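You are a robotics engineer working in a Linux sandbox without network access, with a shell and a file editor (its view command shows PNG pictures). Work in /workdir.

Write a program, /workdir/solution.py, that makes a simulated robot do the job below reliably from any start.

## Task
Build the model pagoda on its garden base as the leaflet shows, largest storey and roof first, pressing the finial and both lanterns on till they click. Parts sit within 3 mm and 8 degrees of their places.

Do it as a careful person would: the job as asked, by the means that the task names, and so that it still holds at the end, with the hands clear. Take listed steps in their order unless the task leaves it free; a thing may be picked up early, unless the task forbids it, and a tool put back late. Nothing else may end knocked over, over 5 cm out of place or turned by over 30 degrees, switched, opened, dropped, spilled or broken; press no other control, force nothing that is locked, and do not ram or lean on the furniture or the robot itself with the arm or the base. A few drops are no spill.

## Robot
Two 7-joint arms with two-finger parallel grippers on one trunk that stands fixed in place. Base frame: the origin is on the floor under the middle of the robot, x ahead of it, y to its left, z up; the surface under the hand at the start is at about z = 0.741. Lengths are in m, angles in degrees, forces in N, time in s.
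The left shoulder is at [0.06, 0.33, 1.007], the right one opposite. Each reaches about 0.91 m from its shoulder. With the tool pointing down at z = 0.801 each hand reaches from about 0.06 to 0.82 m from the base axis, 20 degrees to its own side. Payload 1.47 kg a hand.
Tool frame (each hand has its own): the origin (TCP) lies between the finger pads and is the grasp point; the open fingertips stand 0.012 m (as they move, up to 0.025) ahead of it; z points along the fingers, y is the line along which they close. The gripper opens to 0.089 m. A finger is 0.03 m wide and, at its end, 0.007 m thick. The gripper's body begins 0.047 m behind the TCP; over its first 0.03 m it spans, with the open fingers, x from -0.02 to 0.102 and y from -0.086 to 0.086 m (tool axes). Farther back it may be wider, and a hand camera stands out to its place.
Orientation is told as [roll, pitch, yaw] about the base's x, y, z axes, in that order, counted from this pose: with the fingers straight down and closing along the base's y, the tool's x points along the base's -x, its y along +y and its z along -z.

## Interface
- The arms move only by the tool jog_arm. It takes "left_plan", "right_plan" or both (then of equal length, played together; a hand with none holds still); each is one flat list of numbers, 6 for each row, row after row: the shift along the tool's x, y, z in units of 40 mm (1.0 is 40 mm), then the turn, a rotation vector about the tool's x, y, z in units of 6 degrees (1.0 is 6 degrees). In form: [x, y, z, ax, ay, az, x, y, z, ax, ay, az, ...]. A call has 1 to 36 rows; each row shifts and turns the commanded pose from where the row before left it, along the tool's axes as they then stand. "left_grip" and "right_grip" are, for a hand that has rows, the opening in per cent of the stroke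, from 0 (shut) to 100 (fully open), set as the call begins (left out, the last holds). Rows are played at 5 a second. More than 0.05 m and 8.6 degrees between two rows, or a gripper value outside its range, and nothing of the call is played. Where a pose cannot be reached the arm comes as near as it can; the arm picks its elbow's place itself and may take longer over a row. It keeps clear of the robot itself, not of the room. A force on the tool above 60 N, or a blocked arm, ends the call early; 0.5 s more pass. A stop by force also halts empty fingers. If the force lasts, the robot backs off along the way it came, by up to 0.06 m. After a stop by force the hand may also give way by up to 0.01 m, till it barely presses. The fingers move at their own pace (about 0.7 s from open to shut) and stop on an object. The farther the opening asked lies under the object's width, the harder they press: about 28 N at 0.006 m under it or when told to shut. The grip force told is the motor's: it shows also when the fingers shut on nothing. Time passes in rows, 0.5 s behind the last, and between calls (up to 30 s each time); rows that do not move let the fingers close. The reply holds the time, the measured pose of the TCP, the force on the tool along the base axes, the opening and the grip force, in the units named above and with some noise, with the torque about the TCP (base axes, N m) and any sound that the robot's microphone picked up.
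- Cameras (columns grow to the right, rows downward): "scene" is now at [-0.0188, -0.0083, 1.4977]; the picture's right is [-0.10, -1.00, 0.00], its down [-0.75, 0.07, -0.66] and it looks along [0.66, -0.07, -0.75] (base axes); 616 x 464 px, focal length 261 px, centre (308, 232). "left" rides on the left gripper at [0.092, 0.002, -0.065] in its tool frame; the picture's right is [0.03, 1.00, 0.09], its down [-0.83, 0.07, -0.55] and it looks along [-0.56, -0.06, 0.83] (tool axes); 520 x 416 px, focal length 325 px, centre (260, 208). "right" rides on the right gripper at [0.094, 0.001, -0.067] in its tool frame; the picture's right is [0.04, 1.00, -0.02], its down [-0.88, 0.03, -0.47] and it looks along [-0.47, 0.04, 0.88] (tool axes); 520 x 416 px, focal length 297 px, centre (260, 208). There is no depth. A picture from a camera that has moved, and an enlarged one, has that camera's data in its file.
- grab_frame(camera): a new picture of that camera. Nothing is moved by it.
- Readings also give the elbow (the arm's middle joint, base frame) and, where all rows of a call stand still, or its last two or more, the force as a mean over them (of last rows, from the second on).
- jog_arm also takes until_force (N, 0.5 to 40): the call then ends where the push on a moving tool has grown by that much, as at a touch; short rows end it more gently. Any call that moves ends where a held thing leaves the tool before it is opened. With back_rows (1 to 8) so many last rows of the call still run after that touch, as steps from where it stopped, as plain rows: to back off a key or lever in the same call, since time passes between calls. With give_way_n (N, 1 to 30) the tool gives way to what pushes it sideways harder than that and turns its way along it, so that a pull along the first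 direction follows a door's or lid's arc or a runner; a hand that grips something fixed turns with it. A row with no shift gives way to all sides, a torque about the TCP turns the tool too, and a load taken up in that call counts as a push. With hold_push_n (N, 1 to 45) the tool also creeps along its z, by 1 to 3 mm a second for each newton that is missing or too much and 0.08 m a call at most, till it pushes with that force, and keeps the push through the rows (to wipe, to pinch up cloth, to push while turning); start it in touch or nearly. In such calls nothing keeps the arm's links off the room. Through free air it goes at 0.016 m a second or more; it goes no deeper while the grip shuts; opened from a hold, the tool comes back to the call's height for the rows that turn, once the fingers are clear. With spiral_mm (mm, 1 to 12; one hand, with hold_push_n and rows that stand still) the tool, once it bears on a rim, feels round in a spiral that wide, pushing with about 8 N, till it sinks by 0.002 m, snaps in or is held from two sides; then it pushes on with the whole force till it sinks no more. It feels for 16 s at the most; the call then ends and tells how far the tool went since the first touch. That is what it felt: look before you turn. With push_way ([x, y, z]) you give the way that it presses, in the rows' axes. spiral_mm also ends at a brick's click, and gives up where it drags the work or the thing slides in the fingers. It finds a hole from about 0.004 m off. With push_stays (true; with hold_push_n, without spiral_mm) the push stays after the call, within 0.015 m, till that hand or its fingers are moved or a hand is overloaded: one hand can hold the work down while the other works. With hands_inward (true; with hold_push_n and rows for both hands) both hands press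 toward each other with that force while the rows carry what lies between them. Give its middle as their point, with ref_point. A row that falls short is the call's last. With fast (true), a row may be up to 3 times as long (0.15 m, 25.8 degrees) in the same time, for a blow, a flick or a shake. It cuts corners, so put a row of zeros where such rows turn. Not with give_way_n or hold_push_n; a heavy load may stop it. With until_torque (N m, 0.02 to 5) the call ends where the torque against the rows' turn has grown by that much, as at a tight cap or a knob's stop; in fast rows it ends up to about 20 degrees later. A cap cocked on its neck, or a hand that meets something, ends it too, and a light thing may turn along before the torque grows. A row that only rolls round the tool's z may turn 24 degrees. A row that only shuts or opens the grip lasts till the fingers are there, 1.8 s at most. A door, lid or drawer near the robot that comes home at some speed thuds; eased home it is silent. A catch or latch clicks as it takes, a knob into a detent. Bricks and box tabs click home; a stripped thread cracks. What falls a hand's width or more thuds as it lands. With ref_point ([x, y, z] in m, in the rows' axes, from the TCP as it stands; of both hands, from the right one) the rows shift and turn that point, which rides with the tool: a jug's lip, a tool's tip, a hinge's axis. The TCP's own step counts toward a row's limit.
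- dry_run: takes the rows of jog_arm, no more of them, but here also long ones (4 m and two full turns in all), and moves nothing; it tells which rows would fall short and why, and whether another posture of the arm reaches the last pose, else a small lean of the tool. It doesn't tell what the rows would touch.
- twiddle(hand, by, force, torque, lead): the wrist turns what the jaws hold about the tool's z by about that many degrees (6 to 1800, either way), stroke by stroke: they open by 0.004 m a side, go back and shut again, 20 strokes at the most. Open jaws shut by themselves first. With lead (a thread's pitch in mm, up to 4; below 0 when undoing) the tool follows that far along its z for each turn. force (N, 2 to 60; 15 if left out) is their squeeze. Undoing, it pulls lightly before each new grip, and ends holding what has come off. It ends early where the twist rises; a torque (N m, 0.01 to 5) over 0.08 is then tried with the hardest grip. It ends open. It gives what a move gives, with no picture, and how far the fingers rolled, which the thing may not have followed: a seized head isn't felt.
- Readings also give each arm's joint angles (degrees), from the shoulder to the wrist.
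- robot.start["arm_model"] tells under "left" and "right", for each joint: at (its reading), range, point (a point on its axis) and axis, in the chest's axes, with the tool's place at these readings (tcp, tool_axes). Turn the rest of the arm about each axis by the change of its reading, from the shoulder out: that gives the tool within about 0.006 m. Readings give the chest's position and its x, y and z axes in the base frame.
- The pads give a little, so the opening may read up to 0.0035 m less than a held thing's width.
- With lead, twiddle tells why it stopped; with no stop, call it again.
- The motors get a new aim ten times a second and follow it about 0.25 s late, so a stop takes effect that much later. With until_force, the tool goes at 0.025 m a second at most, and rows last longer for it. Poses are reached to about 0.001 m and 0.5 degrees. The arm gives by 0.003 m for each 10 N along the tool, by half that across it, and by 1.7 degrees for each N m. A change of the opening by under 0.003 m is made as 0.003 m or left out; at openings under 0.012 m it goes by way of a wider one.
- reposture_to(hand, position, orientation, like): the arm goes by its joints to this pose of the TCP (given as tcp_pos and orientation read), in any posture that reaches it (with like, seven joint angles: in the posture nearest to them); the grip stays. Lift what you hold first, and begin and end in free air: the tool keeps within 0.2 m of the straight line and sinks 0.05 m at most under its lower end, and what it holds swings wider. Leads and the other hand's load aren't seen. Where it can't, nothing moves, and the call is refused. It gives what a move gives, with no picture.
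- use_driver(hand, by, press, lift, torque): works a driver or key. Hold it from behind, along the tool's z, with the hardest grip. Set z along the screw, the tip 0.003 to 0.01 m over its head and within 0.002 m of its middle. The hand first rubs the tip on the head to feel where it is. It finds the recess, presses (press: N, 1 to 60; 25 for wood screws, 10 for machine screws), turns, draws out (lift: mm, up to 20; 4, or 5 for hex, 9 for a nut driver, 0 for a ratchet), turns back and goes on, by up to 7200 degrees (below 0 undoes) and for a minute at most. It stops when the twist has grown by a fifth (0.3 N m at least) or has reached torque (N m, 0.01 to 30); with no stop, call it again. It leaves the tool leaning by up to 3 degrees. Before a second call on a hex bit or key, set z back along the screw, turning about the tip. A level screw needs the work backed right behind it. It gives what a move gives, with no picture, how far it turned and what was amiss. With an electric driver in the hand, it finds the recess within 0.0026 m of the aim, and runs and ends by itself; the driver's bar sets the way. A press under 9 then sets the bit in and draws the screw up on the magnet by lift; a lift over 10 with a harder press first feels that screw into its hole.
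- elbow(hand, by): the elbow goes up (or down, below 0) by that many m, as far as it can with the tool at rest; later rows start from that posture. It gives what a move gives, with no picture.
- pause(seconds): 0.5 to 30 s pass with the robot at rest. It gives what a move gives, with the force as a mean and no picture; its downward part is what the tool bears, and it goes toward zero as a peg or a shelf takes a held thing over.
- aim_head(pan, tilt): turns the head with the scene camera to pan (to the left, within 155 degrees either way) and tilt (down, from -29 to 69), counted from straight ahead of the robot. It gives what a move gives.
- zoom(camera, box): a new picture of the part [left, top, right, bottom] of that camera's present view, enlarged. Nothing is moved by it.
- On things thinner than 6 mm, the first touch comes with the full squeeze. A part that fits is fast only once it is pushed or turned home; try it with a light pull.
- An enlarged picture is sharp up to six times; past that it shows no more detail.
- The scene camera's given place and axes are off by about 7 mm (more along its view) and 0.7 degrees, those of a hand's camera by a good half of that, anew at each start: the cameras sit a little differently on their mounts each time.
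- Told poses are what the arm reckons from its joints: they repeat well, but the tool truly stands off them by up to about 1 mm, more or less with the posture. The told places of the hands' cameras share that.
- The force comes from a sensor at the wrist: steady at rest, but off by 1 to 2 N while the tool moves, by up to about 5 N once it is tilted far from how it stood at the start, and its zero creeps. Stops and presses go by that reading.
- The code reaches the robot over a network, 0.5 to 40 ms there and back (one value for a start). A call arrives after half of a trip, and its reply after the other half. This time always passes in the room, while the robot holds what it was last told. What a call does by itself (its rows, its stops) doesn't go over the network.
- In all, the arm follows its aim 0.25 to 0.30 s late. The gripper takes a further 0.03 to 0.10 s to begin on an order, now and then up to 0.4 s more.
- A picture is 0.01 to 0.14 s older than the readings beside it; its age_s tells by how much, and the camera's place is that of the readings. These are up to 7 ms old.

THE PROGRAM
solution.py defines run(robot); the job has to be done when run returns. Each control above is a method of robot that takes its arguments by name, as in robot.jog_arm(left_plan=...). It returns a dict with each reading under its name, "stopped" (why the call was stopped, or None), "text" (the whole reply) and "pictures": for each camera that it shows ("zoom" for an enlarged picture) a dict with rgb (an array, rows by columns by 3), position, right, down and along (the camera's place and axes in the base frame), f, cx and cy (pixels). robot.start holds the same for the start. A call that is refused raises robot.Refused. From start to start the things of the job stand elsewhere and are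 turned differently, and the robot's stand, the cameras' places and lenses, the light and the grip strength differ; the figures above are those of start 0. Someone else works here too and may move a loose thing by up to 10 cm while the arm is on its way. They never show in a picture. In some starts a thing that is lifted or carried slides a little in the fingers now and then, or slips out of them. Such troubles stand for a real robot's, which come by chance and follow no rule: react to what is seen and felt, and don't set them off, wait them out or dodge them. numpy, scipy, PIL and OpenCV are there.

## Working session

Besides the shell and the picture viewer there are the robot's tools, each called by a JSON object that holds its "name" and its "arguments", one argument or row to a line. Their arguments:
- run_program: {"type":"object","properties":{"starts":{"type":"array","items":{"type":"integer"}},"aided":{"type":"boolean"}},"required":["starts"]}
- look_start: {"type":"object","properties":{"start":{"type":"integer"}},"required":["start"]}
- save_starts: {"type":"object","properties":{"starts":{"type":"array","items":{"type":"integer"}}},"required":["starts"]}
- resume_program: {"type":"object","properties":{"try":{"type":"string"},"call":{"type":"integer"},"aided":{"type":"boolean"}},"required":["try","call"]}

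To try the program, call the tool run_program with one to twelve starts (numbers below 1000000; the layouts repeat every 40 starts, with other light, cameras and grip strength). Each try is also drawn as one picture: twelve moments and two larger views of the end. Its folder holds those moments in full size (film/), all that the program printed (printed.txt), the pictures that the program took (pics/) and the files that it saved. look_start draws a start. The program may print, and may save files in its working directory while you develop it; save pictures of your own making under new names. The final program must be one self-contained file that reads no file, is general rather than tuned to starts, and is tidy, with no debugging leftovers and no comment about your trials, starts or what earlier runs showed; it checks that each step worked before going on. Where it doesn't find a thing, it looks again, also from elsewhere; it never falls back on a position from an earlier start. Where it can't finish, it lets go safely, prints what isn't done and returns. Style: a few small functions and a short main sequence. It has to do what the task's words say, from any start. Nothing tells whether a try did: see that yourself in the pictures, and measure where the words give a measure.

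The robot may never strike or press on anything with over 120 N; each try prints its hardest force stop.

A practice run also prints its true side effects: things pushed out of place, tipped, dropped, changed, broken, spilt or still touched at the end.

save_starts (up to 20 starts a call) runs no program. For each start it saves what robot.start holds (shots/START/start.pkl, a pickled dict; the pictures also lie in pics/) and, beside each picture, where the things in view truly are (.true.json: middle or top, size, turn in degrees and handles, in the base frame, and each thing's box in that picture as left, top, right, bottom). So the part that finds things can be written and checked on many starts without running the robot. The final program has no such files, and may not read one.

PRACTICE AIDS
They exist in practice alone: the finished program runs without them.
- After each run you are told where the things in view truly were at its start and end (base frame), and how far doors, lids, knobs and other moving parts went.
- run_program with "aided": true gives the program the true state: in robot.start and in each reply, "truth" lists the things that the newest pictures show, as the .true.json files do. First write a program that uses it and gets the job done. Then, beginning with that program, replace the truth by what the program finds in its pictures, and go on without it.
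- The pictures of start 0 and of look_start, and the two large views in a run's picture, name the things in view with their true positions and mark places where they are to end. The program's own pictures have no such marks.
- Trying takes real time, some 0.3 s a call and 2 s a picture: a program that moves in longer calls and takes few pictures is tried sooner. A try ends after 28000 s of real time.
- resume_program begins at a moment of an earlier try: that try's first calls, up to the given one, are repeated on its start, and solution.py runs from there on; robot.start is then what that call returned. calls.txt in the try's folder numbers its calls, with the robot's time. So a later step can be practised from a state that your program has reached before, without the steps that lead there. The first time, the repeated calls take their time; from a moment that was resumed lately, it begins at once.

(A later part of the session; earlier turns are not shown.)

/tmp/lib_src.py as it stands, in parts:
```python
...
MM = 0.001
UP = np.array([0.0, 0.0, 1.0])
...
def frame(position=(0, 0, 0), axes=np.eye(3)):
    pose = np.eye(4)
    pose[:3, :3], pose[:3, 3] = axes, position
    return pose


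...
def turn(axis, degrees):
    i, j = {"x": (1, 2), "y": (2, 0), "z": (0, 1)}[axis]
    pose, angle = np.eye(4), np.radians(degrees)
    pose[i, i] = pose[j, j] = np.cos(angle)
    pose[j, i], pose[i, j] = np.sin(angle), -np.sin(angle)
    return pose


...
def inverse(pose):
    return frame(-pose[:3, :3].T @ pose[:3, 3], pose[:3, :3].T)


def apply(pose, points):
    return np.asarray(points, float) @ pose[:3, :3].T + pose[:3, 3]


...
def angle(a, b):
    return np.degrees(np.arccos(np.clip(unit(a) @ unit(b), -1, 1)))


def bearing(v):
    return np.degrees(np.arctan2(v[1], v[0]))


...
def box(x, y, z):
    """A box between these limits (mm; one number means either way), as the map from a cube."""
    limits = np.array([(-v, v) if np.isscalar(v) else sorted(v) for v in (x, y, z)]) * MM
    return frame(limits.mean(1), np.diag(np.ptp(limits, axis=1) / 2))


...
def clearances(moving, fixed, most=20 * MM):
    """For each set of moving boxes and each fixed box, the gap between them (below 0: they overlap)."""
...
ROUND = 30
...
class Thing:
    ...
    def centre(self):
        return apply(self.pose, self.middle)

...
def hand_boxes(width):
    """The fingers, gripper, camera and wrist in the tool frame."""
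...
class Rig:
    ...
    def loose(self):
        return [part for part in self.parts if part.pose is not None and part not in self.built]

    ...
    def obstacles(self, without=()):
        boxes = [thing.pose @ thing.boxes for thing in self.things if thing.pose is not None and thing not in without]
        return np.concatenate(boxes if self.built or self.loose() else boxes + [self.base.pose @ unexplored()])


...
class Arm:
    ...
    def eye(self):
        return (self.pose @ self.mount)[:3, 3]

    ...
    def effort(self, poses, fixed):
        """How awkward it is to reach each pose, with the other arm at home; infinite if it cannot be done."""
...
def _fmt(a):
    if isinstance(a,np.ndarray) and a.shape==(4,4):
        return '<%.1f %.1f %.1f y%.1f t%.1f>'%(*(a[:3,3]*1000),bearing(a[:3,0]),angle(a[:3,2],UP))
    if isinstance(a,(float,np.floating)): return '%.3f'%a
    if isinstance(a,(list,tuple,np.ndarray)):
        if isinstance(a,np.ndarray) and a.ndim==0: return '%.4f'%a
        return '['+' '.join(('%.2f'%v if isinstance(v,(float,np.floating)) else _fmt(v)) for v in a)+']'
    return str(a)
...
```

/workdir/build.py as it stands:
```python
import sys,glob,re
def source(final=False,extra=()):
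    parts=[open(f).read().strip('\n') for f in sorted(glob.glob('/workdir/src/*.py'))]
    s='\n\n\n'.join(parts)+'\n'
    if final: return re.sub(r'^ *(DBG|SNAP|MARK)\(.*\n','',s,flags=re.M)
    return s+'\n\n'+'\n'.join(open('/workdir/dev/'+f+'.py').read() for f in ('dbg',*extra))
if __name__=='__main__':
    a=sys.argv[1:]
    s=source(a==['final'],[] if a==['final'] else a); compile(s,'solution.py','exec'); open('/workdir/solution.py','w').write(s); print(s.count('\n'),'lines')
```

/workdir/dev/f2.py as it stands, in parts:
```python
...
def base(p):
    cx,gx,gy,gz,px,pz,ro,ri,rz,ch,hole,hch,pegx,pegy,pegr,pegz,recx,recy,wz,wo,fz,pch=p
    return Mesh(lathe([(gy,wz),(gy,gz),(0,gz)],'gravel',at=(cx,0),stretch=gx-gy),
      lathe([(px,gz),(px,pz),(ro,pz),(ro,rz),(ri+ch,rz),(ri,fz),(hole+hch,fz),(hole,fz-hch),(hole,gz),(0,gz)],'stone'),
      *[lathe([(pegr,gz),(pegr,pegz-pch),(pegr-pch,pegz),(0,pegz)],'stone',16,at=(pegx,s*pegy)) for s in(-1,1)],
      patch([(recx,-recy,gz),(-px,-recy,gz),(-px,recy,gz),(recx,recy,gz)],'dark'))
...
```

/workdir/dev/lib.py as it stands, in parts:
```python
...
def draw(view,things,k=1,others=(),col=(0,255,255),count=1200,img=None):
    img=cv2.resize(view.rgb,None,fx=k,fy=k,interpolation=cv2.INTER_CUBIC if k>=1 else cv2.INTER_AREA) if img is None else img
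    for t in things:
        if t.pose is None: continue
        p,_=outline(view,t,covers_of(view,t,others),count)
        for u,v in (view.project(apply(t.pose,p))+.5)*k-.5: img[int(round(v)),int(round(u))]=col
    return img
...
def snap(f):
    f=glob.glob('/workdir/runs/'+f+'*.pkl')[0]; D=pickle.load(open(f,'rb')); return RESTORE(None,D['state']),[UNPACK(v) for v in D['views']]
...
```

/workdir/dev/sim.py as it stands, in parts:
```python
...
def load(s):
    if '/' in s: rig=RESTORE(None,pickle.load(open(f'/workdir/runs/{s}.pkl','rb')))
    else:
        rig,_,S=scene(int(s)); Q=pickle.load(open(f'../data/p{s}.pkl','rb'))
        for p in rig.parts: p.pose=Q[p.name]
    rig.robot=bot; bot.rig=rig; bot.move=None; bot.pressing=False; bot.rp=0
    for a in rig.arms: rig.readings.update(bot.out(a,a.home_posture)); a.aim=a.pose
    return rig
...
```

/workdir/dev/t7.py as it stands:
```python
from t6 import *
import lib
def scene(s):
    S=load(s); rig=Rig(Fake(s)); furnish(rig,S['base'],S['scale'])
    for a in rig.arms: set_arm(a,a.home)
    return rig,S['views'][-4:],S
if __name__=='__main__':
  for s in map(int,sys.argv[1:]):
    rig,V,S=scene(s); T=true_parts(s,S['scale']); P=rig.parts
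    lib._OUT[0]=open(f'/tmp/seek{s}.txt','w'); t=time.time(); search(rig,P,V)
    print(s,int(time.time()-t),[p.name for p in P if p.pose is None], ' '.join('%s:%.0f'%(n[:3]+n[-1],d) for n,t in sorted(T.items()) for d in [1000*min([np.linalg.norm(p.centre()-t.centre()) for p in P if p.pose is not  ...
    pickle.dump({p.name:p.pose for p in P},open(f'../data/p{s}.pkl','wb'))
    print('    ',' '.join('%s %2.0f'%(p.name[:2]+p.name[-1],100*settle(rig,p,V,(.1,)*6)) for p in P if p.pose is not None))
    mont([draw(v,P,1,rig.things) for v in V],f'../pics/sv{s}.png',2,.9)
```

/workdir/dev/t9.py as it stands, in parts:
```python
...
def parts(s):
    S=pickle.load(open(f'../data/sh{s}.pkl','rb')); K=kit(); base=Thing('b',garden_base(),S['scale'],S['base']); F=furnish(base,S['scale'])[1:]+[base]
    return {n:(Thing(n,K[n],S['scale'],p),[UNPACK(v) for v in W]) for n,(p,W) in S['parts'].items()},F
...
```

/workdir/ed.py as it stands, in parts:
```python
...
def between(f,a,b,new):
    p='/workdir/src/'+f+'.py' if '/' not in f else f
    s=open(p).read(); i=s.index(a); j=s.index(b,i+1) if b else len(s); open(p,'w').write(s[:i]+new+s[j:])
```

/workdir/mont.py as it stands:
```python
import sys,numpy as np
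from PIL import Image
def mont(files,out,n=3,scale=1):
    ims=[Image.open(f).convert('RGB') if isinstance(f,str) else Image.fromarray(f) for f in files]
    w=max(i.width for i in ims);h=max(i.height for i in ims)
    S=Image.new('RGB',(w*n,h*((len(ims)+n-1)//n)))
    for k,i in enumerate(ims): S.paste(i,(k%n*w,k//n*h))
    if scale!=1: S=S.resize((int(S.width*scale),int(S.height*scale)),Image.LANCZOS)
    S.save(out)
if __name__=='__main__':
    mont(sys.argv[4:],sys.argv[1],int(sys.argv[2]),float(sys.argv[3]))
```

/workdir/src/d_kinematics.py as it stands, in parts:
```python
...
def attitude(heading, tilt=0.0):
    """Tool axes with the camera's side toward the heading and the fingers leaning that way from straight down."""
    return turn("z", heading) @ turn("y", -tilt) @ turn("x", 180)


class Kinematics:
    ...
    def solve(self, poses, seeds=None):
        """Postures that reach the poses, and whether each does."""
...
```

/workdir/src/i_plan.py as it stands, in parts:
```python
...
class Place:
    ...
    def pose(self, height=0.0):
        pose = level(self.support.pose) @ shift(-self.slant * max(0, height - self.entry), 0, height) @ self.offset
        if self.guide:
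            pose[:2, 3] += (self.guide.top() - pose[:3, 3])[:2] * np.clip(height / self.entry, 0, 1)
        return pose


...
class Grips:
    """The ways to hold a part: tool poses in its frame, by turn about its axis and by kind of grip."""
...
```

View /workdir/runs/030_start1/film.png

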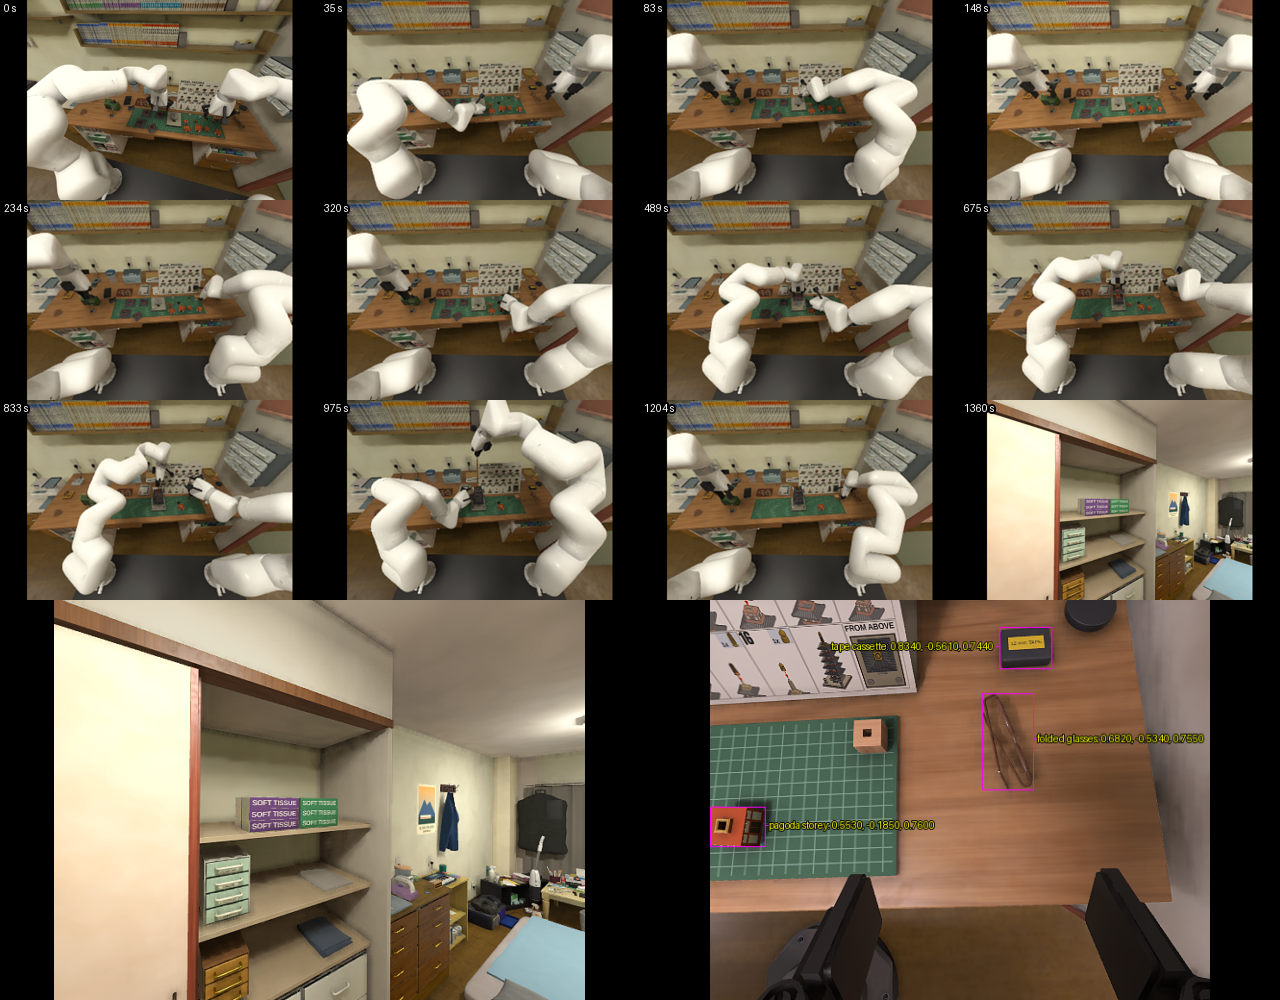

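```bash
cd /workdir && cat dev/why3.py; cat dev/sim.py | head -80; cat dev/dbg.py; for n in 0 6 11 13 8 4 12; do ls runs/029_start$n/*inspect*.jpg | tail -1; done
```

```text
from t7 import *
from lib import _fmt
ims=[]
for a in sys.argv[1:]:
    s,name=a.split(':'); rig,V,S=scene(int(s)); Q=pickle.load(open(f'../data/p{s}.pkl','rb'))
    for p in rig.parts: p.pose=Q[p.name]
    part=[p for p in rig.parts if p.name==name][0]
    g=Grips(part); names=[t.name+str(k) for t in rig.things if t.pose is not None and t is not part for k,b in enumerate(t.boxes)]
    fixed=rig.obstacles([part]); rel=inverse(rig.base.pose)@part.pose; print(a,'centre',(apply(rel,part.middle)*1e3).round(),_fmt(rel),'axis',round(bearing(rel[:3,2])),'mat edge',73.8*S['scale'])
    for w in set(g.widths):
        T=(part.pose@g.tools[:,g.widths==w]).reshape(-1,4,4); G=clearances(T[:,None]@np.concatenate([hand_boxes(w+.005),hand_boxes(w)[:2]]),fixed)
        for k in np.argsort(-G.min(1))[:2]: print('  w%.0f'%(w*1e3),_fmt(T[k]),[(names[o],float(round(G[k,o]*1e3,1))) for o in np.argsort(G[k])[:3]],[float(a.effort([T[k]],fixed).round(1)[0]) for a in rig.arms])
    for v in V[2:]: ims.append(draw(v.crop(part.centre(),.07/200,200),[part,rig.mat],1,rig.things))
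mont(ims,'../pics/m.png',4,1)
# kinematic rehearsal: perfect sight, no physics.  python3 sim.py LAYOUT|RUN/state00 ...
import warnings; warnings.simplefilter("ignore")
import lib,os
from t7 import *
G=lib.__dict__
class Bot:
    class Refused(Exception): pass
    n=0
    def out(s,arm,q,width=None):
        T=arm.kinematics.chain([q])[2][0]; h=arm.hand; s.n+=1
        r={h+'_tcp_pos':T[:3,3],h+'_orientation':Rotation.from_matrix((T@turn('y',180))[:3,:3]).as_euler('xyz',degrees=True),h+'_joint angles':np.array(q),'stopped':None,'t':0}
        if width is not None: r[h+'_width']=width
        return r
    def reposture_to(s,hand,position,orientation,like): s.rp+=1; return s.out(s.rig.arms[HANDS.index(hand)],like)
    def jog_arm(s,**a):
        arm=[x for x in s.rig.arms if x.hand+'_plan' in a][0]; T=arm.aim; q=arm.reading('joint angles')
        rows=np.reshape(a[arm.hand+'_plan'],(-1,6))*np.repeat([.04,np.radians(6)],3)
        for r in rows: T=T@twist(r)
        Q,ok=arm.kinematics.solve([T],q)
        if not ok[0]: print('   ROW FALLS SHORT',arm.hand,Q[0].round())
        w=a.get(arm.hand+'_grip'); w=None if w is None else w/100*OPEN
        if w is not None and s.move and s.move.arm is arm and abs(w-max(0,s.move.width-.007))<1e-5: w=s.move.width
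        r=s.out(arm,Q[0],w)
        if s.pressing and len(rows)==1: r['heard']='snap'
        return r
    def aim_head(s,**a): return dict(t=0)
    pause=aim_head
bot=Bot()
class V:
    def __init__(s,p): s.pose=p
Camera.whole=lambda c: V([a.pose@a.mount for a in c.rig.arms if a.camera is c][0] if c.name!='scene' else np.eye(4))
Camera.close_up=lambda c,w,*a:w
for n in ('settle','track','certainty','watch'): G[n]=lambda *a,**k:0.5
G['guess']=lambda rig,part,*a,**k:(0.5,part.pose)
for n in ('check_neighbours','check_model'): G[n]=lambda *a:None
_co,_pr,_va=carry_out,press,vantage
f=lambda T:'h%.0f t%.0f'%(bearing(np.cross(UP,T[:3,1])),np.degrees(np.arctan2(T[2,0],-T[2,2])))
def co(rig,m):
    bot.move=m; a,b=m.part.pose@m.tool,m.place.pose()@m.tool; mat=m.place.support is rig.mat
    if m.cost>float(os.environ.get('C',3.5)) or mat: print('  %s %s c%.1f w%.0f %s>%s %s'%(m.part.name,m.arm.hand[0],m.cost,m.width*1e3,f(a),f(b),'(mat)'*mat))
    _co(rig,m)
def pr(rig,part):
    bot.pressing=True; bot.move=None
    try: _pr(rig,part)
    finally: bot.pressing=False
G['carry_out'],G['press']=co,pr
_D=DBG
def D(*a):
    if 'TROUBLE' in str(a[0]) or os.environ.get('V'): print('  ',*[lib._fmt(v) for v in a])
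G['DBG']=D
def load(s):
    if '/' in s: rig=RESTORE(None,pickle.load(open(f'/workdir/runs/{s}.pkl','rb')))
    else:
        rig,_,S=scene(int(s)); Q=pickle.load(open(f'../data/p{s}.pkl','rb'))
        for p in rig.parts: p.pose=Q[p.name]
    rig.robot=bot; bot.rig=rig; bot.move=None; bot.pressing=False; bot.rp=0
    for a in rig.arms: rig.readings.update(bot.out(a,a.home_posture)); a.aim=a.pose
    return rig
if __name__=='__main__':
  for s in sys.argv[1:]:
    rig=load(s); print('layout',s); t=time.time()
    for part,place in places(rig).items():
        if part in rig.built: continue
        try:
            if not any(w in part.name for w in os.environ.get('P','').split(',')):
                for a in rig.arms: rig.readings.update(bot.out(a,a.home_posture)); a.aim=a.pose
                part.pose=place.pose(); rig.built.append(part); continue
            G['mount'](rig,part,place)
        except Trouble as e:
            print('  FAILED',part.name,e); part.pose=place.pose(); rig.built.append(part)
            for a in rig.arms: a.load=None; rig.readings.update(bot.out(a,a.home_posture)); a.aim=a.pose
    print('  repostures',bot.rp,'time %.0f'%(time.time()-t),flush=True)
import time as _time, pickle as _pickle, os as _os
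def _fmt(a):
    if isinstance(a,np.ndarray) and a.shape==(4,4):
        return '<%.1f %.1f %.1f y%.1f t%.1f>'%(*(a[:3,3]*1000),bearing(a[:3,0]),angle(a[:3,2],UP))
    if isinstance(a,(float,np.floating)): return '%.3f'%a
    if isinstance(a,(list,tuple,np.ndarray)):
        if isinstance(a,np.ndarray) and a.ndim==0: return '%.4f'%a
        return '['+' '.join(('%.2f'%v if isinstance(v,(float,np.floating)) else _fmt(v)) for v in a)+']'
    return str(a)
_T0=_time.time()
_OUT=[None]
def DBG(*a): print('%4d'%(_time.time()-_T0),*[_fmt(v) for v in a],file=_OUT[0],flush=True)
def PACK(v): return dict(jpg=cv2.imencode('.png',v.rgb)[1],pose=v.pose,f=v.f,centre=v.centre,white=v.white,covers=v.covers)
def UNPACK(d): return View(cv2.imdecode(d['jpg'],1),d['pose'],d['f'],d['centre'],d['white'],d['covers'])
def SAVE(n,o): _pickle.dump(o,open(n+'.pkl','wb'))
LASTMARK=[None]
def MARK(*a): LASTMARK[0]=a

_N=[0,0]
def OVERLAY(view,things,others,k=1,count=500,col=(0,255,255)):
    img=cv2.resize(view.rgb,None,fx=k,fy=k,interpolation=cv2.INTER_CUBIC)
    for t in things:
        if t.pose is None: continue
        p,_=outline(view,t,covers_of(view,t,others),count)
        for u,v in (view.project(apply(t.pose,p))+.5)*k-.5: img[int(round(v)),int(round(u))]=col
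    return img
def STATE(rig):
    return dict(calls=_N[1],snaps=_N[0],readings={k:v for k,v in rig.readings.items() if k not in('pictures','truth')},first={c.name:{**c.first,'rgb':np.shape(c.first['rgb'])} for c in [rig.head]+[a.camera for a in rig.arms]},
      cams=[(c.correction,c.green,c.grey_by_green) for c in [rig.head]+[a.camera for a in rig.arms]],arms=[(a.mount,a.aim) for a in rig.arms],scale=rig.base.mm/MM,poses=[t.pose for t in rig.things],built=[rig.parts.index(p) for p in rig.built])
def RESTORE(robot,S):
    class R: start={**S['readings'],'pictures':{n:{**p,'rgb':np.zeros(p['rgb'],np.uint8)} for n,p in S['first'].items()}}
    rig=Rig(R); rig.robot=robot; _N[:]=S['snaps'],S['calls']
    for c,v in zip([rig.head]+[a.camera for a in rig.arms],S['cams']): c.correction,c.green,c.grey_by_green=v
    for a,v in zip(rig.arms,S['arms']): a.mount,a.aim=v
    furnish(rig,S['poses'][3],S['scale'])
    for t,p in zip(rig.things,S['poses']): t.pose=p
    rig.built=[rig.parts[k] for k in S['built']]
    return rig
SNAPPING=[False]
def SNAP(name,views,things,rig):
    if not SNAPPING[0]: return
    _N[0]+=1; n='s%03d_%s_%s'%(_N[0],name,things[-1].name.replace(' ',''))
    cv2.imwrite(n+'.jpg',np.hstack([OVERLAY(v,things,rig.things) for v in views])[...,::-1],[1,96])
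    SAVE(n,dict(state=STATE(rig),views=[dict(PACK(v),jpg=cv2.imencode('.jpg',v.rgb,[1,97])[1]) for v in views]))
runs/029_start0/s015_inspect_rightlantern.jpg
runs/029_start6/s015_inspect_rightlantern.jpg
runs/029_start11/s019_inspect_rightlantern.jpg
runs/029_start13/s015_inspect_rightlantern.jpg
runs/029_start8/s030_inspect_stair.jpg
runs/029_start4/s105_inspect_finial.jpg
runs/029_start12/s113_inspect_finial.jpg
```

```bash
cd /workdir && cat > dev/h1.py <<'E'
from lib import *
from lib import _fmt
ims=[]
for f in ['029_start0/s015','029_start6/s015','029_start11/s019','029_start13/s015','029_start8/s030','029_start4/s105','029_start12/s113']:
    rig,V=snap(f); part=[p for p in rig.parts if p not in rig.built][0]
    rel=inverse(rig.base.pose)@part.pose
    print(f,part.name,'scale %.3f'%(part.mm*1e3),'centre',(apply(rel,part.middle)*1e3).round(),'axis',round(bearing(rel[:3,2])),round(angle(rel[:3,2],UP)),'base',_fmt(rig.base.pose))
    for o in rig.loose():
        if o is not part and np.linalg.norm((o.centre()-part.centre())[:2])<.1: print('    ',o.name,(apply(inverse(rig.base.pose),o.centre())*1e3).round())
    ims+=[draw(v,[part],1,rig.things) for v in V]
mont(ims,'../pics/m.png',4,.75)
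E
cd dev && python3 h1.py
```

```text
029_start0/s015 right lantern scale 1.003 centre [  70. -382.    9.] axis -112 86 base <612.7 -92.9 748.4 y-0.5 t0.0>
     pillar [  35. -387.  132.]
     finial [  56. -473.   -1.]
029_start6/s015 right lantern scale 0.980 centre [  96. -318.    2.] axis -92 86 base <607.4 -120.7 739.6 y-4.1 t0.0>
029_start11/s019 right lantern scale 0.972 centre [  77. -386.    6.] axis -158 69 base <586.8 -11.6 744.2 y5.1 t0.0>
     pillar [  36. -375.  128.]
     finial [  10. -360.    6.]
029_start13/s015 right lantern scale 0.974 centre [  70. -347.    7.] axis -179 68 base <616.6 -124.5 752.0 y-6.4 t0.0>
     pillar [  36. -379.  128.]
     finial [ -24. -378.    6.]
029_start8/s030 stair scale 1.010 centre [  -1. -395.    6.] axis -158 0 base <652.0 -45.9 752.8 y-4.6 t0.0>
     pillar [  36. -389.  133.]
     finial [  69. -412.    7.]
029_start4/s105 finial scale 1.009 centre [  64. -376.    8.] axis 94 92 base <684.8 -7.8 747.7 y1.4 t0.0>
029_start12/s113 finial scale 1.007 centre [  99. -399.   -0.] axis 99 92 base <659.3 -118.3 744.2 y-6.5 t0.0>
```

View /workdir/pics/m.png

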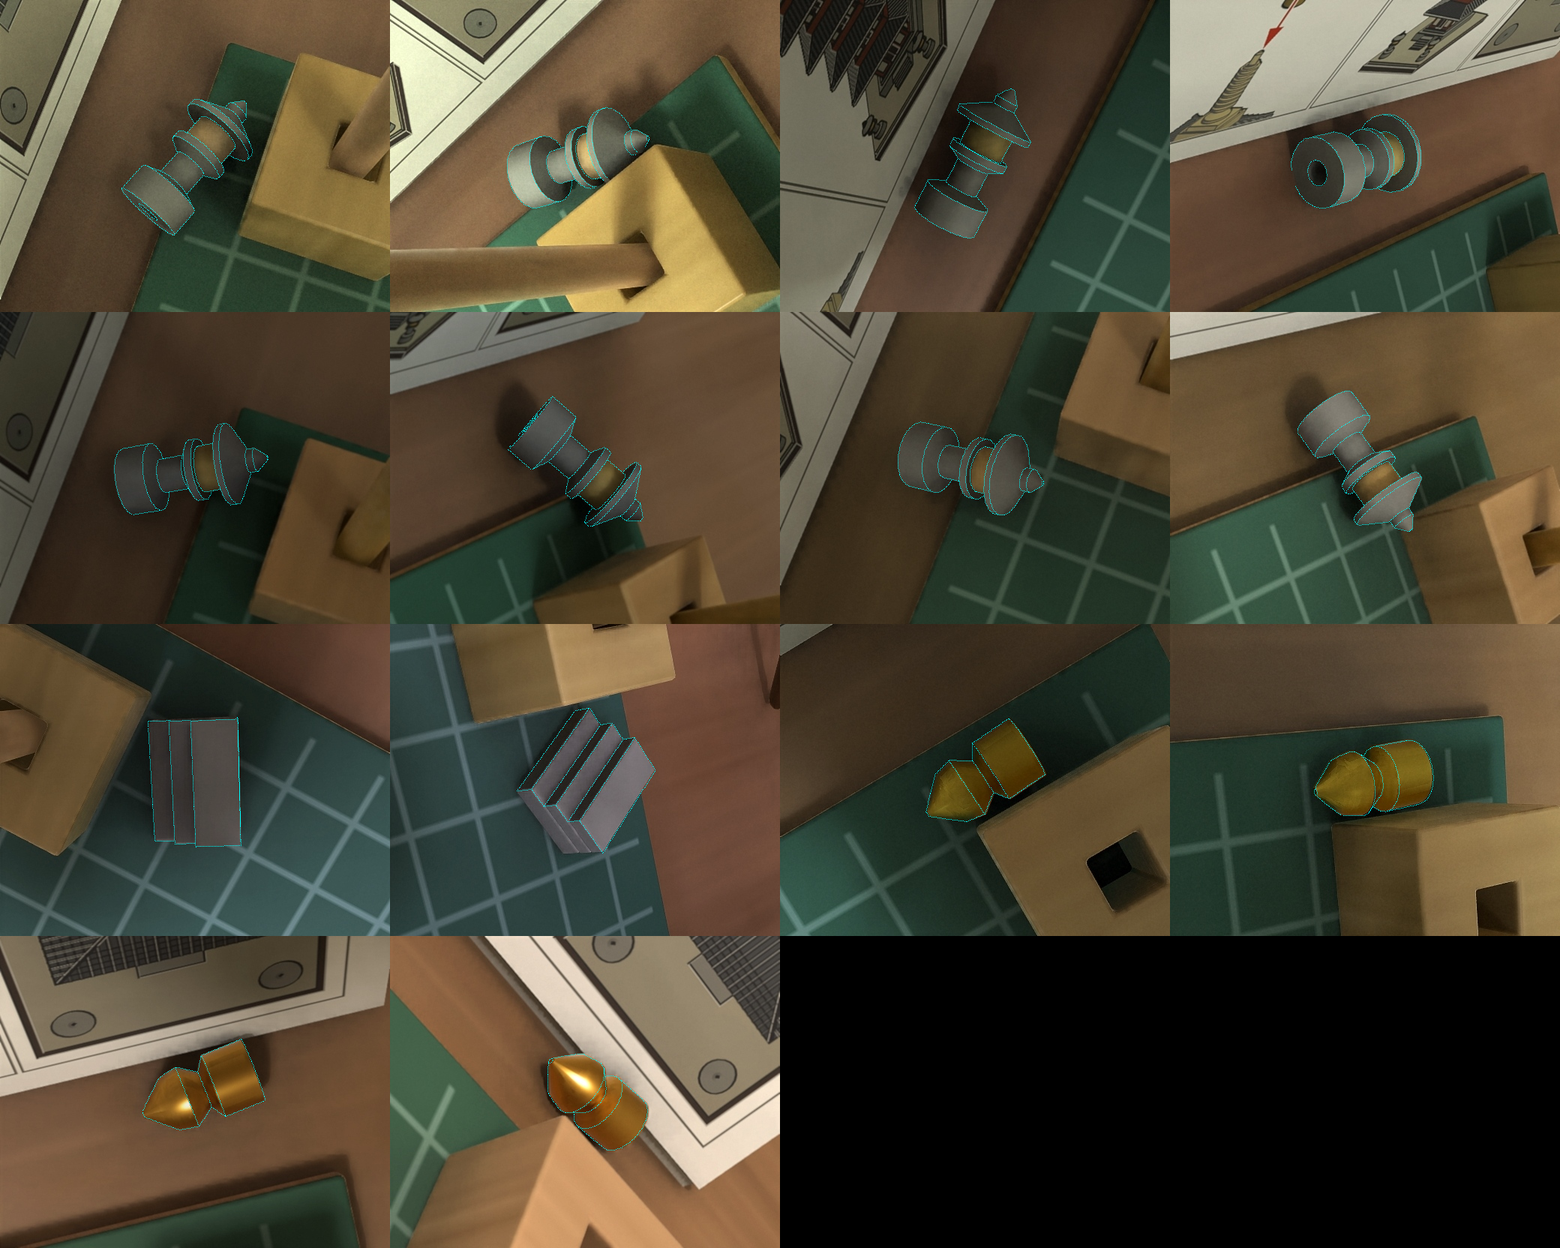

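```bash
cd /workdir/dev && cat t7.py | head -30; cat > hard.py <<'E'
import warnings; warnings.simplefilter("ignore")
from t7 import *
from lib import _fmt
def cases(sel=None):
    for k,f in enumerate(['029_start0/s015','029_start6/s015','029_start11/s019','029_start13/s015','029_start8/s030','029_start4/s105','029_start12/s113','7:right lantern','18:right lantern','9:stair']):
        if sel and str(k) not in sel: continue
        if ':' in f:
            s,name=f.split(':'); rig,V,S=scene(int(s)); Q=pickle.load(open(f'../data/p{s}.pkl','rb'))
            for p in rig.parts: p.pose=Q[p.name]
            part=min([p for p in rig.parts if p.name.split()[-1]==name.split()[-1]],key=lambda p:p.centre()[1])
        else:
            rig,V=snap(f); part=[p for p in rig.parts if p not in rig.built][0]
        rel=inverse(rig.base.pose)@part.pose
        print('==',k,f,part.name,'centre',(apply(rel,part.middle)*1e3).round(),'axis',round(bearing(rel[:3,2])),round(angle(rel[:3,2],UP)),'pillar',(apply(inverse(rig.base.pose),rig.parts[13].centre())*1e3).round()[:2])
        yield rig,part
def att(T): 
    z=T[:3,2]; return 'dir%.0f lean%.0f cam%.0f/%.0f'%(bearing(z),angle(z,-UP),bearing(T[:3,0]),90-angle(T[:3,0],UP))
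E
cat > h2.py <<'E'
from hard import *
for rig,part in cases(sys.argv[1:]):
    names=[t.name+str(k) for t in rig.things if t.pose is not None and t is not part for k,b in enumerate(t.boxes)]
    fixed=rig.obstacles([part]); near=clearances((part.pose@box(150,150,150))[None,None],fixed)[0]<0.01; fixed2=fixed[near]; names=np.array(names)[near]
    g=Grips(part); print(rig.arms[1].kinematics.low,rig.arms[1].kinematics.high) if not sys.argv[1:] and part.name=='stair' else 0
    for w in sorted(set(g.widths)):
      for mis in (0,15):
        K=g.tools[0,g.widths==w]; 
        turns=np.arange(0,360,10 if part.shape.period==ROUND else 180)
        best=[]
        for d in turns:
          T0=part.pose@turn('z',d)@K
          c=part.centre() if w>0.022 and part.shape.period==ROUND or part.name=='stair' else apply(part.pose,UP*(27.5e-3 if w>.019 else 4e-3))
          for m in {mis,-mis}:
            T=frame(c)@turn('z',m)@frame(-c)@T0
            T=T[(T[:,2,2]<-.2)&(np.abs(T[:,2,1])<.65)]
            if not len(T): continue
            H=hand_boxes(w+.003)
            T=T[clearances(T[:,None]@H[:2],fixed2,MM).min(1)>-MM]
            if not len(T): continue
            G=clearances(T[:,None]@H,fixed2,5*MM)
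            for k in np.argsort(-G.min(1))[:6]: best.append((G[k].min(),T[k],names[G[k].argmin()]))
        best.sort(key=lambda b:-b[0]); best=best[:60]
        if not best: print('  w%.0f mis%d none'%(w*1e3,mis)); continue
        e=rig.arms[1].effort([b[1] for b in best],fixed); ok=[b for b,x in zip(best,e) if np.isfinite(x)]
        print('  w%.0f mis%d'%(w*1e3,mis),*['| %.1f %s %s'%(b[0]*1e3,att(b[1]),b[2]) for b in best[:1]+ok[:1]],flush=True)
E
(python3 h2.py 0 1 2 3 4 > /tmp/a.txt & python3 h2.py 5 6 7 8 9 >/tmp/b.txt; wait); cat /tmp/a.txt /tmp/b.txt; python3 -c "
import pickle;S=pickle.load(open('../shots/0/start.pkl','rb'));print(S['arm_model']['right']['range'])"
```

```text
from t6 import *
import lib
def scene(s):
    S=load(s); rig=Rig(Fake(s)); furnish(rig,S['base'],S['scale'])
    for a in rig.arms: set_arm(a,a.home)
    return rig,S['views'][-4:],S
if __name__=='__main__':
  for s in map(int,sys.argv[1:]):
    rig,V,S=scene(s); T=true_parts(s,S['scale']); P=rig.parts
    lib._OUT[0]=open(f'/tmp/seek{s}.txt','w'); t=time.time(); search(rig,P,V)
    print(s,int(time.time()-t),[p.name for p in P if p.pose is None], ' '.join('%s:%.0f'%(n[:3]+n[-1],d) for n,t in sorted(T.items()) for d in [1000*min([np.linalg.norm(p.centre()-t.centre()) for p in P if p.pose is not None and p.name[-7:]==n[-7:]]+[9])] if d>3))
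    pickle.dump({p.name:p.pose for p in P},open(f'../data/p{s}.pkl','wb'))
    print('    ',' '.join('%s %2.0f'%(p.name[:2]+p.name[-1],100*settle(rig,p,V,(.1,)*6)) for p in P if p.pose is not None))
    mont([draw(v,P,1,rig.things) for v in V],f'../pics/sv{s}.png',2,.9)
== 0 029_start0/s015 right lantern centre [  70. -382.    9.] axis -112 86 pillar [  35. -387.]
  w17 mis0 | -4.3 dir-112 lean4 cam-112/4 desk2 | -8.7 dir79 lean58 cam40/51 pillar0
  w17 mis15 | -0.2 dir-127 lean4 cam-127/4 desk2 | -8.0 dir74 lean64 cam7/39 pillar0
  w20 mis0 none
  w20 mis15 none
  w38 mis0 | -9.5 dir-112 lean4 cam158/0 pillar0
  w38 mis15 | -2.7 dir-165 lean11 cam172/10 desk2
== 1 029_start6/s015 right lantern centre [  96. -318.    2.] axis -92 86 pillar [  12. -388.]
  w17 mis0 none
  w17 mis15 none
  w20 mis0 none
  w20 mis15 none
  w37 mis0 | 0.6 dir-96 lean4 cam174/0 mat0
  w37 mis15 | -11.4 dir-148 lean11 cam-172/10 desk2
== 2 029_start11/s019 right lantern centre [  77. -386.    6.] axis -158 69 pillar [  36. -375.]
  w17 mis0 | -4.9 dir123 lean9 cam-156/1 desk2 | -17.4 dir29 lean59 cam9/57 pillar0
  w17 mis15 | -2.1 dir108 lean9 cam-171/1 desk2 | -12.4 dir44 lean59 cam24/57 pillar0
  w20 mis0 | -0.8 dir117 lean19 cam-159/2 pillar0 | -4.9 dir114 lean28 cam-163/4 desk2
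  w20 mis15 | 1.8 dir102 lean19 cam-174/2 mat0 | 0.1 dir89 lean32 cam-157/-14 mat0
  w36 mis0 none
  w36 mis15 none
== 3 029_start13/s015 right lantern centre [  70. -347.    7.] axis -179 68 pillar [  36. -379.]
  w17 mis0 | 0.8 dir-67 lean20 cam-176/-6 mat0 | -7.5 dir-44 lean25 cam8/16 desk2
  w17 mis15 | 0.8 dir-82 lean20 cam169/-6 mat0 | 0.8 dir-82 lean20 cam169/-6 mat0
  w20 mis0 | 1.9 dir-98 lean19 cam-179/3 mat0 | -0.7 dir-53 lean31 cam14/13 mat0
  w20 mis15 | 2.2 dir-113 lean19 cam166/3 mat0 | 2.2 dir-113 lean19 cam166/3 mat0
  w37 mis0 | -28.9 dir174 lean22 cam84/0 desk2
  w37 mis15 | -22.9 dir93 lean45 cam52/37 desk2 | -22.9 dir93 lean45 cam52/37 desk2
== 4 029_start8/s030 stair centre [  -1. -395.    6.] axis -158 0 pillar [  36. -389.]
  w21 mis0 | -23.3 dir6 lean0 cam-64/0 pillar0 | -23.3 dir6 lean0 cam-64/0 pillar0
  w21 mis15 | -18.5 dir21 lean0 cam-49/0 pillar0 | -18.5 dir21 lean0 cam-49/0 pillar0
  w29 mis0 | 1.0 dir26 lean70 cam26/70 desk0 | -0.9 dir25 lean20 cam-154/-20 mat0
  w29 mis15 | 0.5 dir10 lean10 cam-169/-10 mat0 | 0.5 dir10 lean10 cam-169/-10 mat0
== 5 029_start4/s105 finial centre [  64. -376.    8.] axis 94 92 pillar [-0.  1.]
  w14 mis0 none
  w14 mis15 none
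  w24 mis0 | -12.6 dir-6 lean10 cam5/10 desk2 | -12.6 dir-6 lean10 cam5/10 desk2
  w24 mis15 | 2.0 dir15 lean20 cam21/20 holder0 | 2.0 dir15 lean20 cam21/20 holder0
== 6 029_start12/s113 finial centre [  99. -399.   -0.] axis 99 92 pillar [0. 0.]
  w13 mis0 none
  w13 mis15 none
  w24 mis0 | -7.2 dir1 lean60 cam5/60 holder0 | -7.2 dir1 lean60 cam5/60 holder0
  w24 mis15 | -6.2 dir-14 lean60 cam-10/60 holder0 | -6.2 dir-14 lean60 cam-10/60 holder0
== 7 7:right lantern right lantern centre [  89. -325.    1.] axis 117 86 pillar [   9. -375.]
  w17 mis0 none
  w17 mis15 none
  w20 mis0 | -5.6 dir-74 lean56 cam-52/54 desk2 | -5.6 dir-74 lean56 cam-52/54 desk2
  w20 mis15 | -0.6 dir-62 lean47 cam-41/45 desk2 | -0.6 dir-62 lean47 cam-41/45 desk2
  w36 mis0 | -29.7 dir24 lean69 cam11/69 pillar0
  w36 mis15 | -27.4 dir9 lean69 cam-4/69 storey 30
== 8 18:right lantern right lantern centre [  95. -395.    2.] axis -82 86 pillar [  39. -370.]
  w18 mis0 none
  w18 mis15 none
  w21 mis0 none
  w21 mis15 none
  w39 mis0 | -7.6 dir-145 lean10 cam-168/9 desk2
  w39 mis15 | -10.2 dir-160 lean10 cam177/9 desk2
== 9 9:stair stair centre [  23. -437.    0.] axis -86 7 pillar [  36. -387.]
  w21 mis0 | -0.6 dir93 lean7 cam-118/-6 desk0 | -1.0 dir93 lean7 cam-118/-6 desk0
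  w21 mis15 | -0.1 dir78 lean7 cam47/6 desk0 | -0.6 dir78 lean7 cam47/6 desk0
  w29 mis0 | 0.8 dir139 lean24 cam155/23 holder0 | -1.1 dir-22 lean47 cam-34/46 holder0
  w29 mis15 | 0.1 dir-1 lean27 cam-16/26 mat0 | 0.1 dir-1 lean27 cam-16/26 mat0
[[-175.0, 175.0], [-116.0, 118.0], [-175.0, 175.0], [-3.0, 181.0], [-175.0, 175.0], [-95.0, 178.0], [-175.0, 175.0]]
```

```bash
cd /workdir && python3 - <<'E'
from ed import *
between('src/d_kinematics.py','            normal = jacobian @','            step = np.degrees',
'''            excess = joints - np.clip(joints, self.low + 14, self.high - 14)
            springs = pull * (stiffness + 1 / 3 + 30 * (excess != 0)) + 2e-5
            normal = jacobian @ jacobian.transpose(0, 2, 1) + springs[..., None] * np.eye(7)
            drive = jacobian @ miss[..., None] + pull * np.radians(stiffness * (wished - joints) - 30 * excess)[..., None]
''')
E
cat ed.py; sed -n 44,64p src/d_kinematics.py; cat > dev/h3.py <<'E'
from hard import *
for rig,part in cases(['1']):
    arm=rig.arms[1]
    P=[frame(part.centre())@attitude(h,t) for t in (0,-20,20) for h in range(130,211,10)]
    q,ok=arm.kinematics.solve(P)
    for p,a,o,e in zip(P,q,ok,arm.effort(P,rig.obstacles([part]))): print(att(p),a.round(),o,round(e,2))
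E
cd dev; python3 h3.py
```

```text
def sub(f,a,b,n=1):
    p='/workdir/src/'+f+'.py' if '/' not in f else f
    s=open(p).read(); assert s.count(a)>=1,('missing',a[:70]); assert n==0 or s.count(a)==n,('many',s.count(a),a[:70]); open(p,'w').write(s.replace(a,b))
def between(f,a,b,new):
    p='/workdir/src/'+f+'.py' if '/' not in f else f
    s=open(p).read(); i=s.index(a); j=s.index(b,i+1) if b else len(s); open(p,'w').write(s[:i]+new+s[j:])
        """Postures that reach the poses, and whether each does."""
        poses = np.array(poses)
        wished = self.easy_posture(poses) if seeds is None else np.array(np.broadcast_to(seeds, (len(poses), 7)))
        joints, stiffness = np.clip(wished, self.low, self.high), np.array([0.5, 0, 1, 0, 0.6, 0, 0])
        for pull in [3e-3] * 10 + [3e-4] * 6 + [0] * 8:
            points, axes, tool = self.chain(joints)
            turns = Rotation.from_matrix(poses[:, :3, :3] @ tool[:, :3, :3].transpose(0, 2, 1)).as_rotvec()
            miss = np.c_[poses[:, :3, 3] - tool[:, :3, 3], 0.3 * turns]
            jacobian = np.concatenate([np.cross(axes, tool[:, None, :3, 3] - points), 0.3 * axes], 2)
            excess = joints - np.clip(joints, self.low + 14, self.high - 14)
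            springs = pull * (stiffness + 1 / 3 + 30 * (excess != 0)) + 2e-5
            normal = jacobian @ jacobian.transpose(0, 2, 1) + springs[..., None] * np.eye(7)
            drive = jacobian @ miss[..., None] + pull * np.radians(stiffness * (wished - joints) - 30 * excess)[..., None]
            step = np.degrees(np.linalg.solve(normal, drive)[..., 0])
            joints = np.clip(joints + step / np.maximum(1, np.abs(step).max(1, keepdims=True) / 25),
                             self.low, self.high)
        return joints, np.linalg.norm(miss, axis=1) < 0.5 * MM

    def link_boxes(self, joints):
        """Boxes round the upper arm, the elbow and the forearm, and the tool's pose."""
        points, axes, tool = self.chain(joints)
== 1 029_start6/s015 right lantern centre [  96. -318.    2.] axis -92 86 pillar [  12. -388.]
dir40 lean0 cam130/0 [ -10.   48.   -0.   85.   -0.   47. -140.] True inf
dir50 lean0 cam140/0 [ -10.   48.   -0.   85.   -0.   47. -150.] True inf
dir60 lean0 cam150/0 [ -16.   48.    8.   85.   -8.   47. -156.] True inf
dir70 lean0 cam160/0 [ -27.   50.   22.   85.  -22.   49. -158.] True inf
dir80 lean0 cam170/0 [ 15.  54. -35.  84.  35.  53. 160.] True 0.77
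dir90 lean0 cam180/0 [  5.  50. -20.  85.  21.  49. 158.] True 0.65
dir100 lean0 cam-170/0 [ -5.  48.  -6.  85.   6.  47. 156.] True inf
dir110 lean0 cam-160/0 [-10.  48.  -0.  85.  -0.  47. 150.] True inf
dir120 lean0 cam-150/0 [-10.  48.  -0.  85.  -0.  47. 140.] True inf
dir-50 lean20 cam130/-20 [   2.   42.  -12.  103.  -16.   22. -121.] True 0.3
dir-40 lean20 cam140/-20 [   1.   41.  -11.  105.  -13.   18. -135.] True 0.36
dir-30 lean20 cam150/-20 [  -2.   41.   -8.  107.   -9.   15. -149.] True 0.48
dir-20 lean20 cam160/-20 [ -12.   40.    1.  107.  -17.   13. -156.] True inf
dir-10 lean20 cam170/-20 [  5.  42. -14. 106.  31.  15. 157.] True 0.66
dir0 lean20 cam180/-20 [-10.  40.  -0. 107.  15.  13. 156.] True 0.58
dir10 lean20 cam-170/-20 [-19.  41.   8. 107.   9.  15. 148.] True inf
dir20 lean20 cam-160/-20 [-22.  41.  11. 105.  13.  18. 133.] True inf
dir30 lean20 cam-150/-20 [-23.  42.  12. 102.  16.  23. 120.] True inf
dir130 lean20 cam130/20 [ -17.   64.    4.   53.    8.   79. -147.] True inf
dir140 lean20 cam140/20 [ -15.   67.    3.   47.    6.   83. -155.] True inf
dir150 lean20 cam150/20 [ -20.   71.   18.   42.  -11.   87. -158.] True inf
dir160 lean20 cam160/20 [ -22.   76.   32.   36.  -27.   92. -163.] True inf
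dir170 lean20 cam170/20 [  2.  79. -44.  33.  41.  96. 169.] True inf
dir180 lean20 cam180/20 [  1.  76. -31.  37.  26.  92. 163.] True inf
dir-170 lean20 cam-170/20 [ -2.  71. -17.  42.   9.  87. 158.] True inf
dir-160 lean20 cam-160/20 [ -6.  67.  -3.  48.  -6.  83. 154.] True 0.81
dir-150 lean20 cam-150/20 [ -4.  64.  -4.  54.  -8.  78. 146.] True 0.57
```

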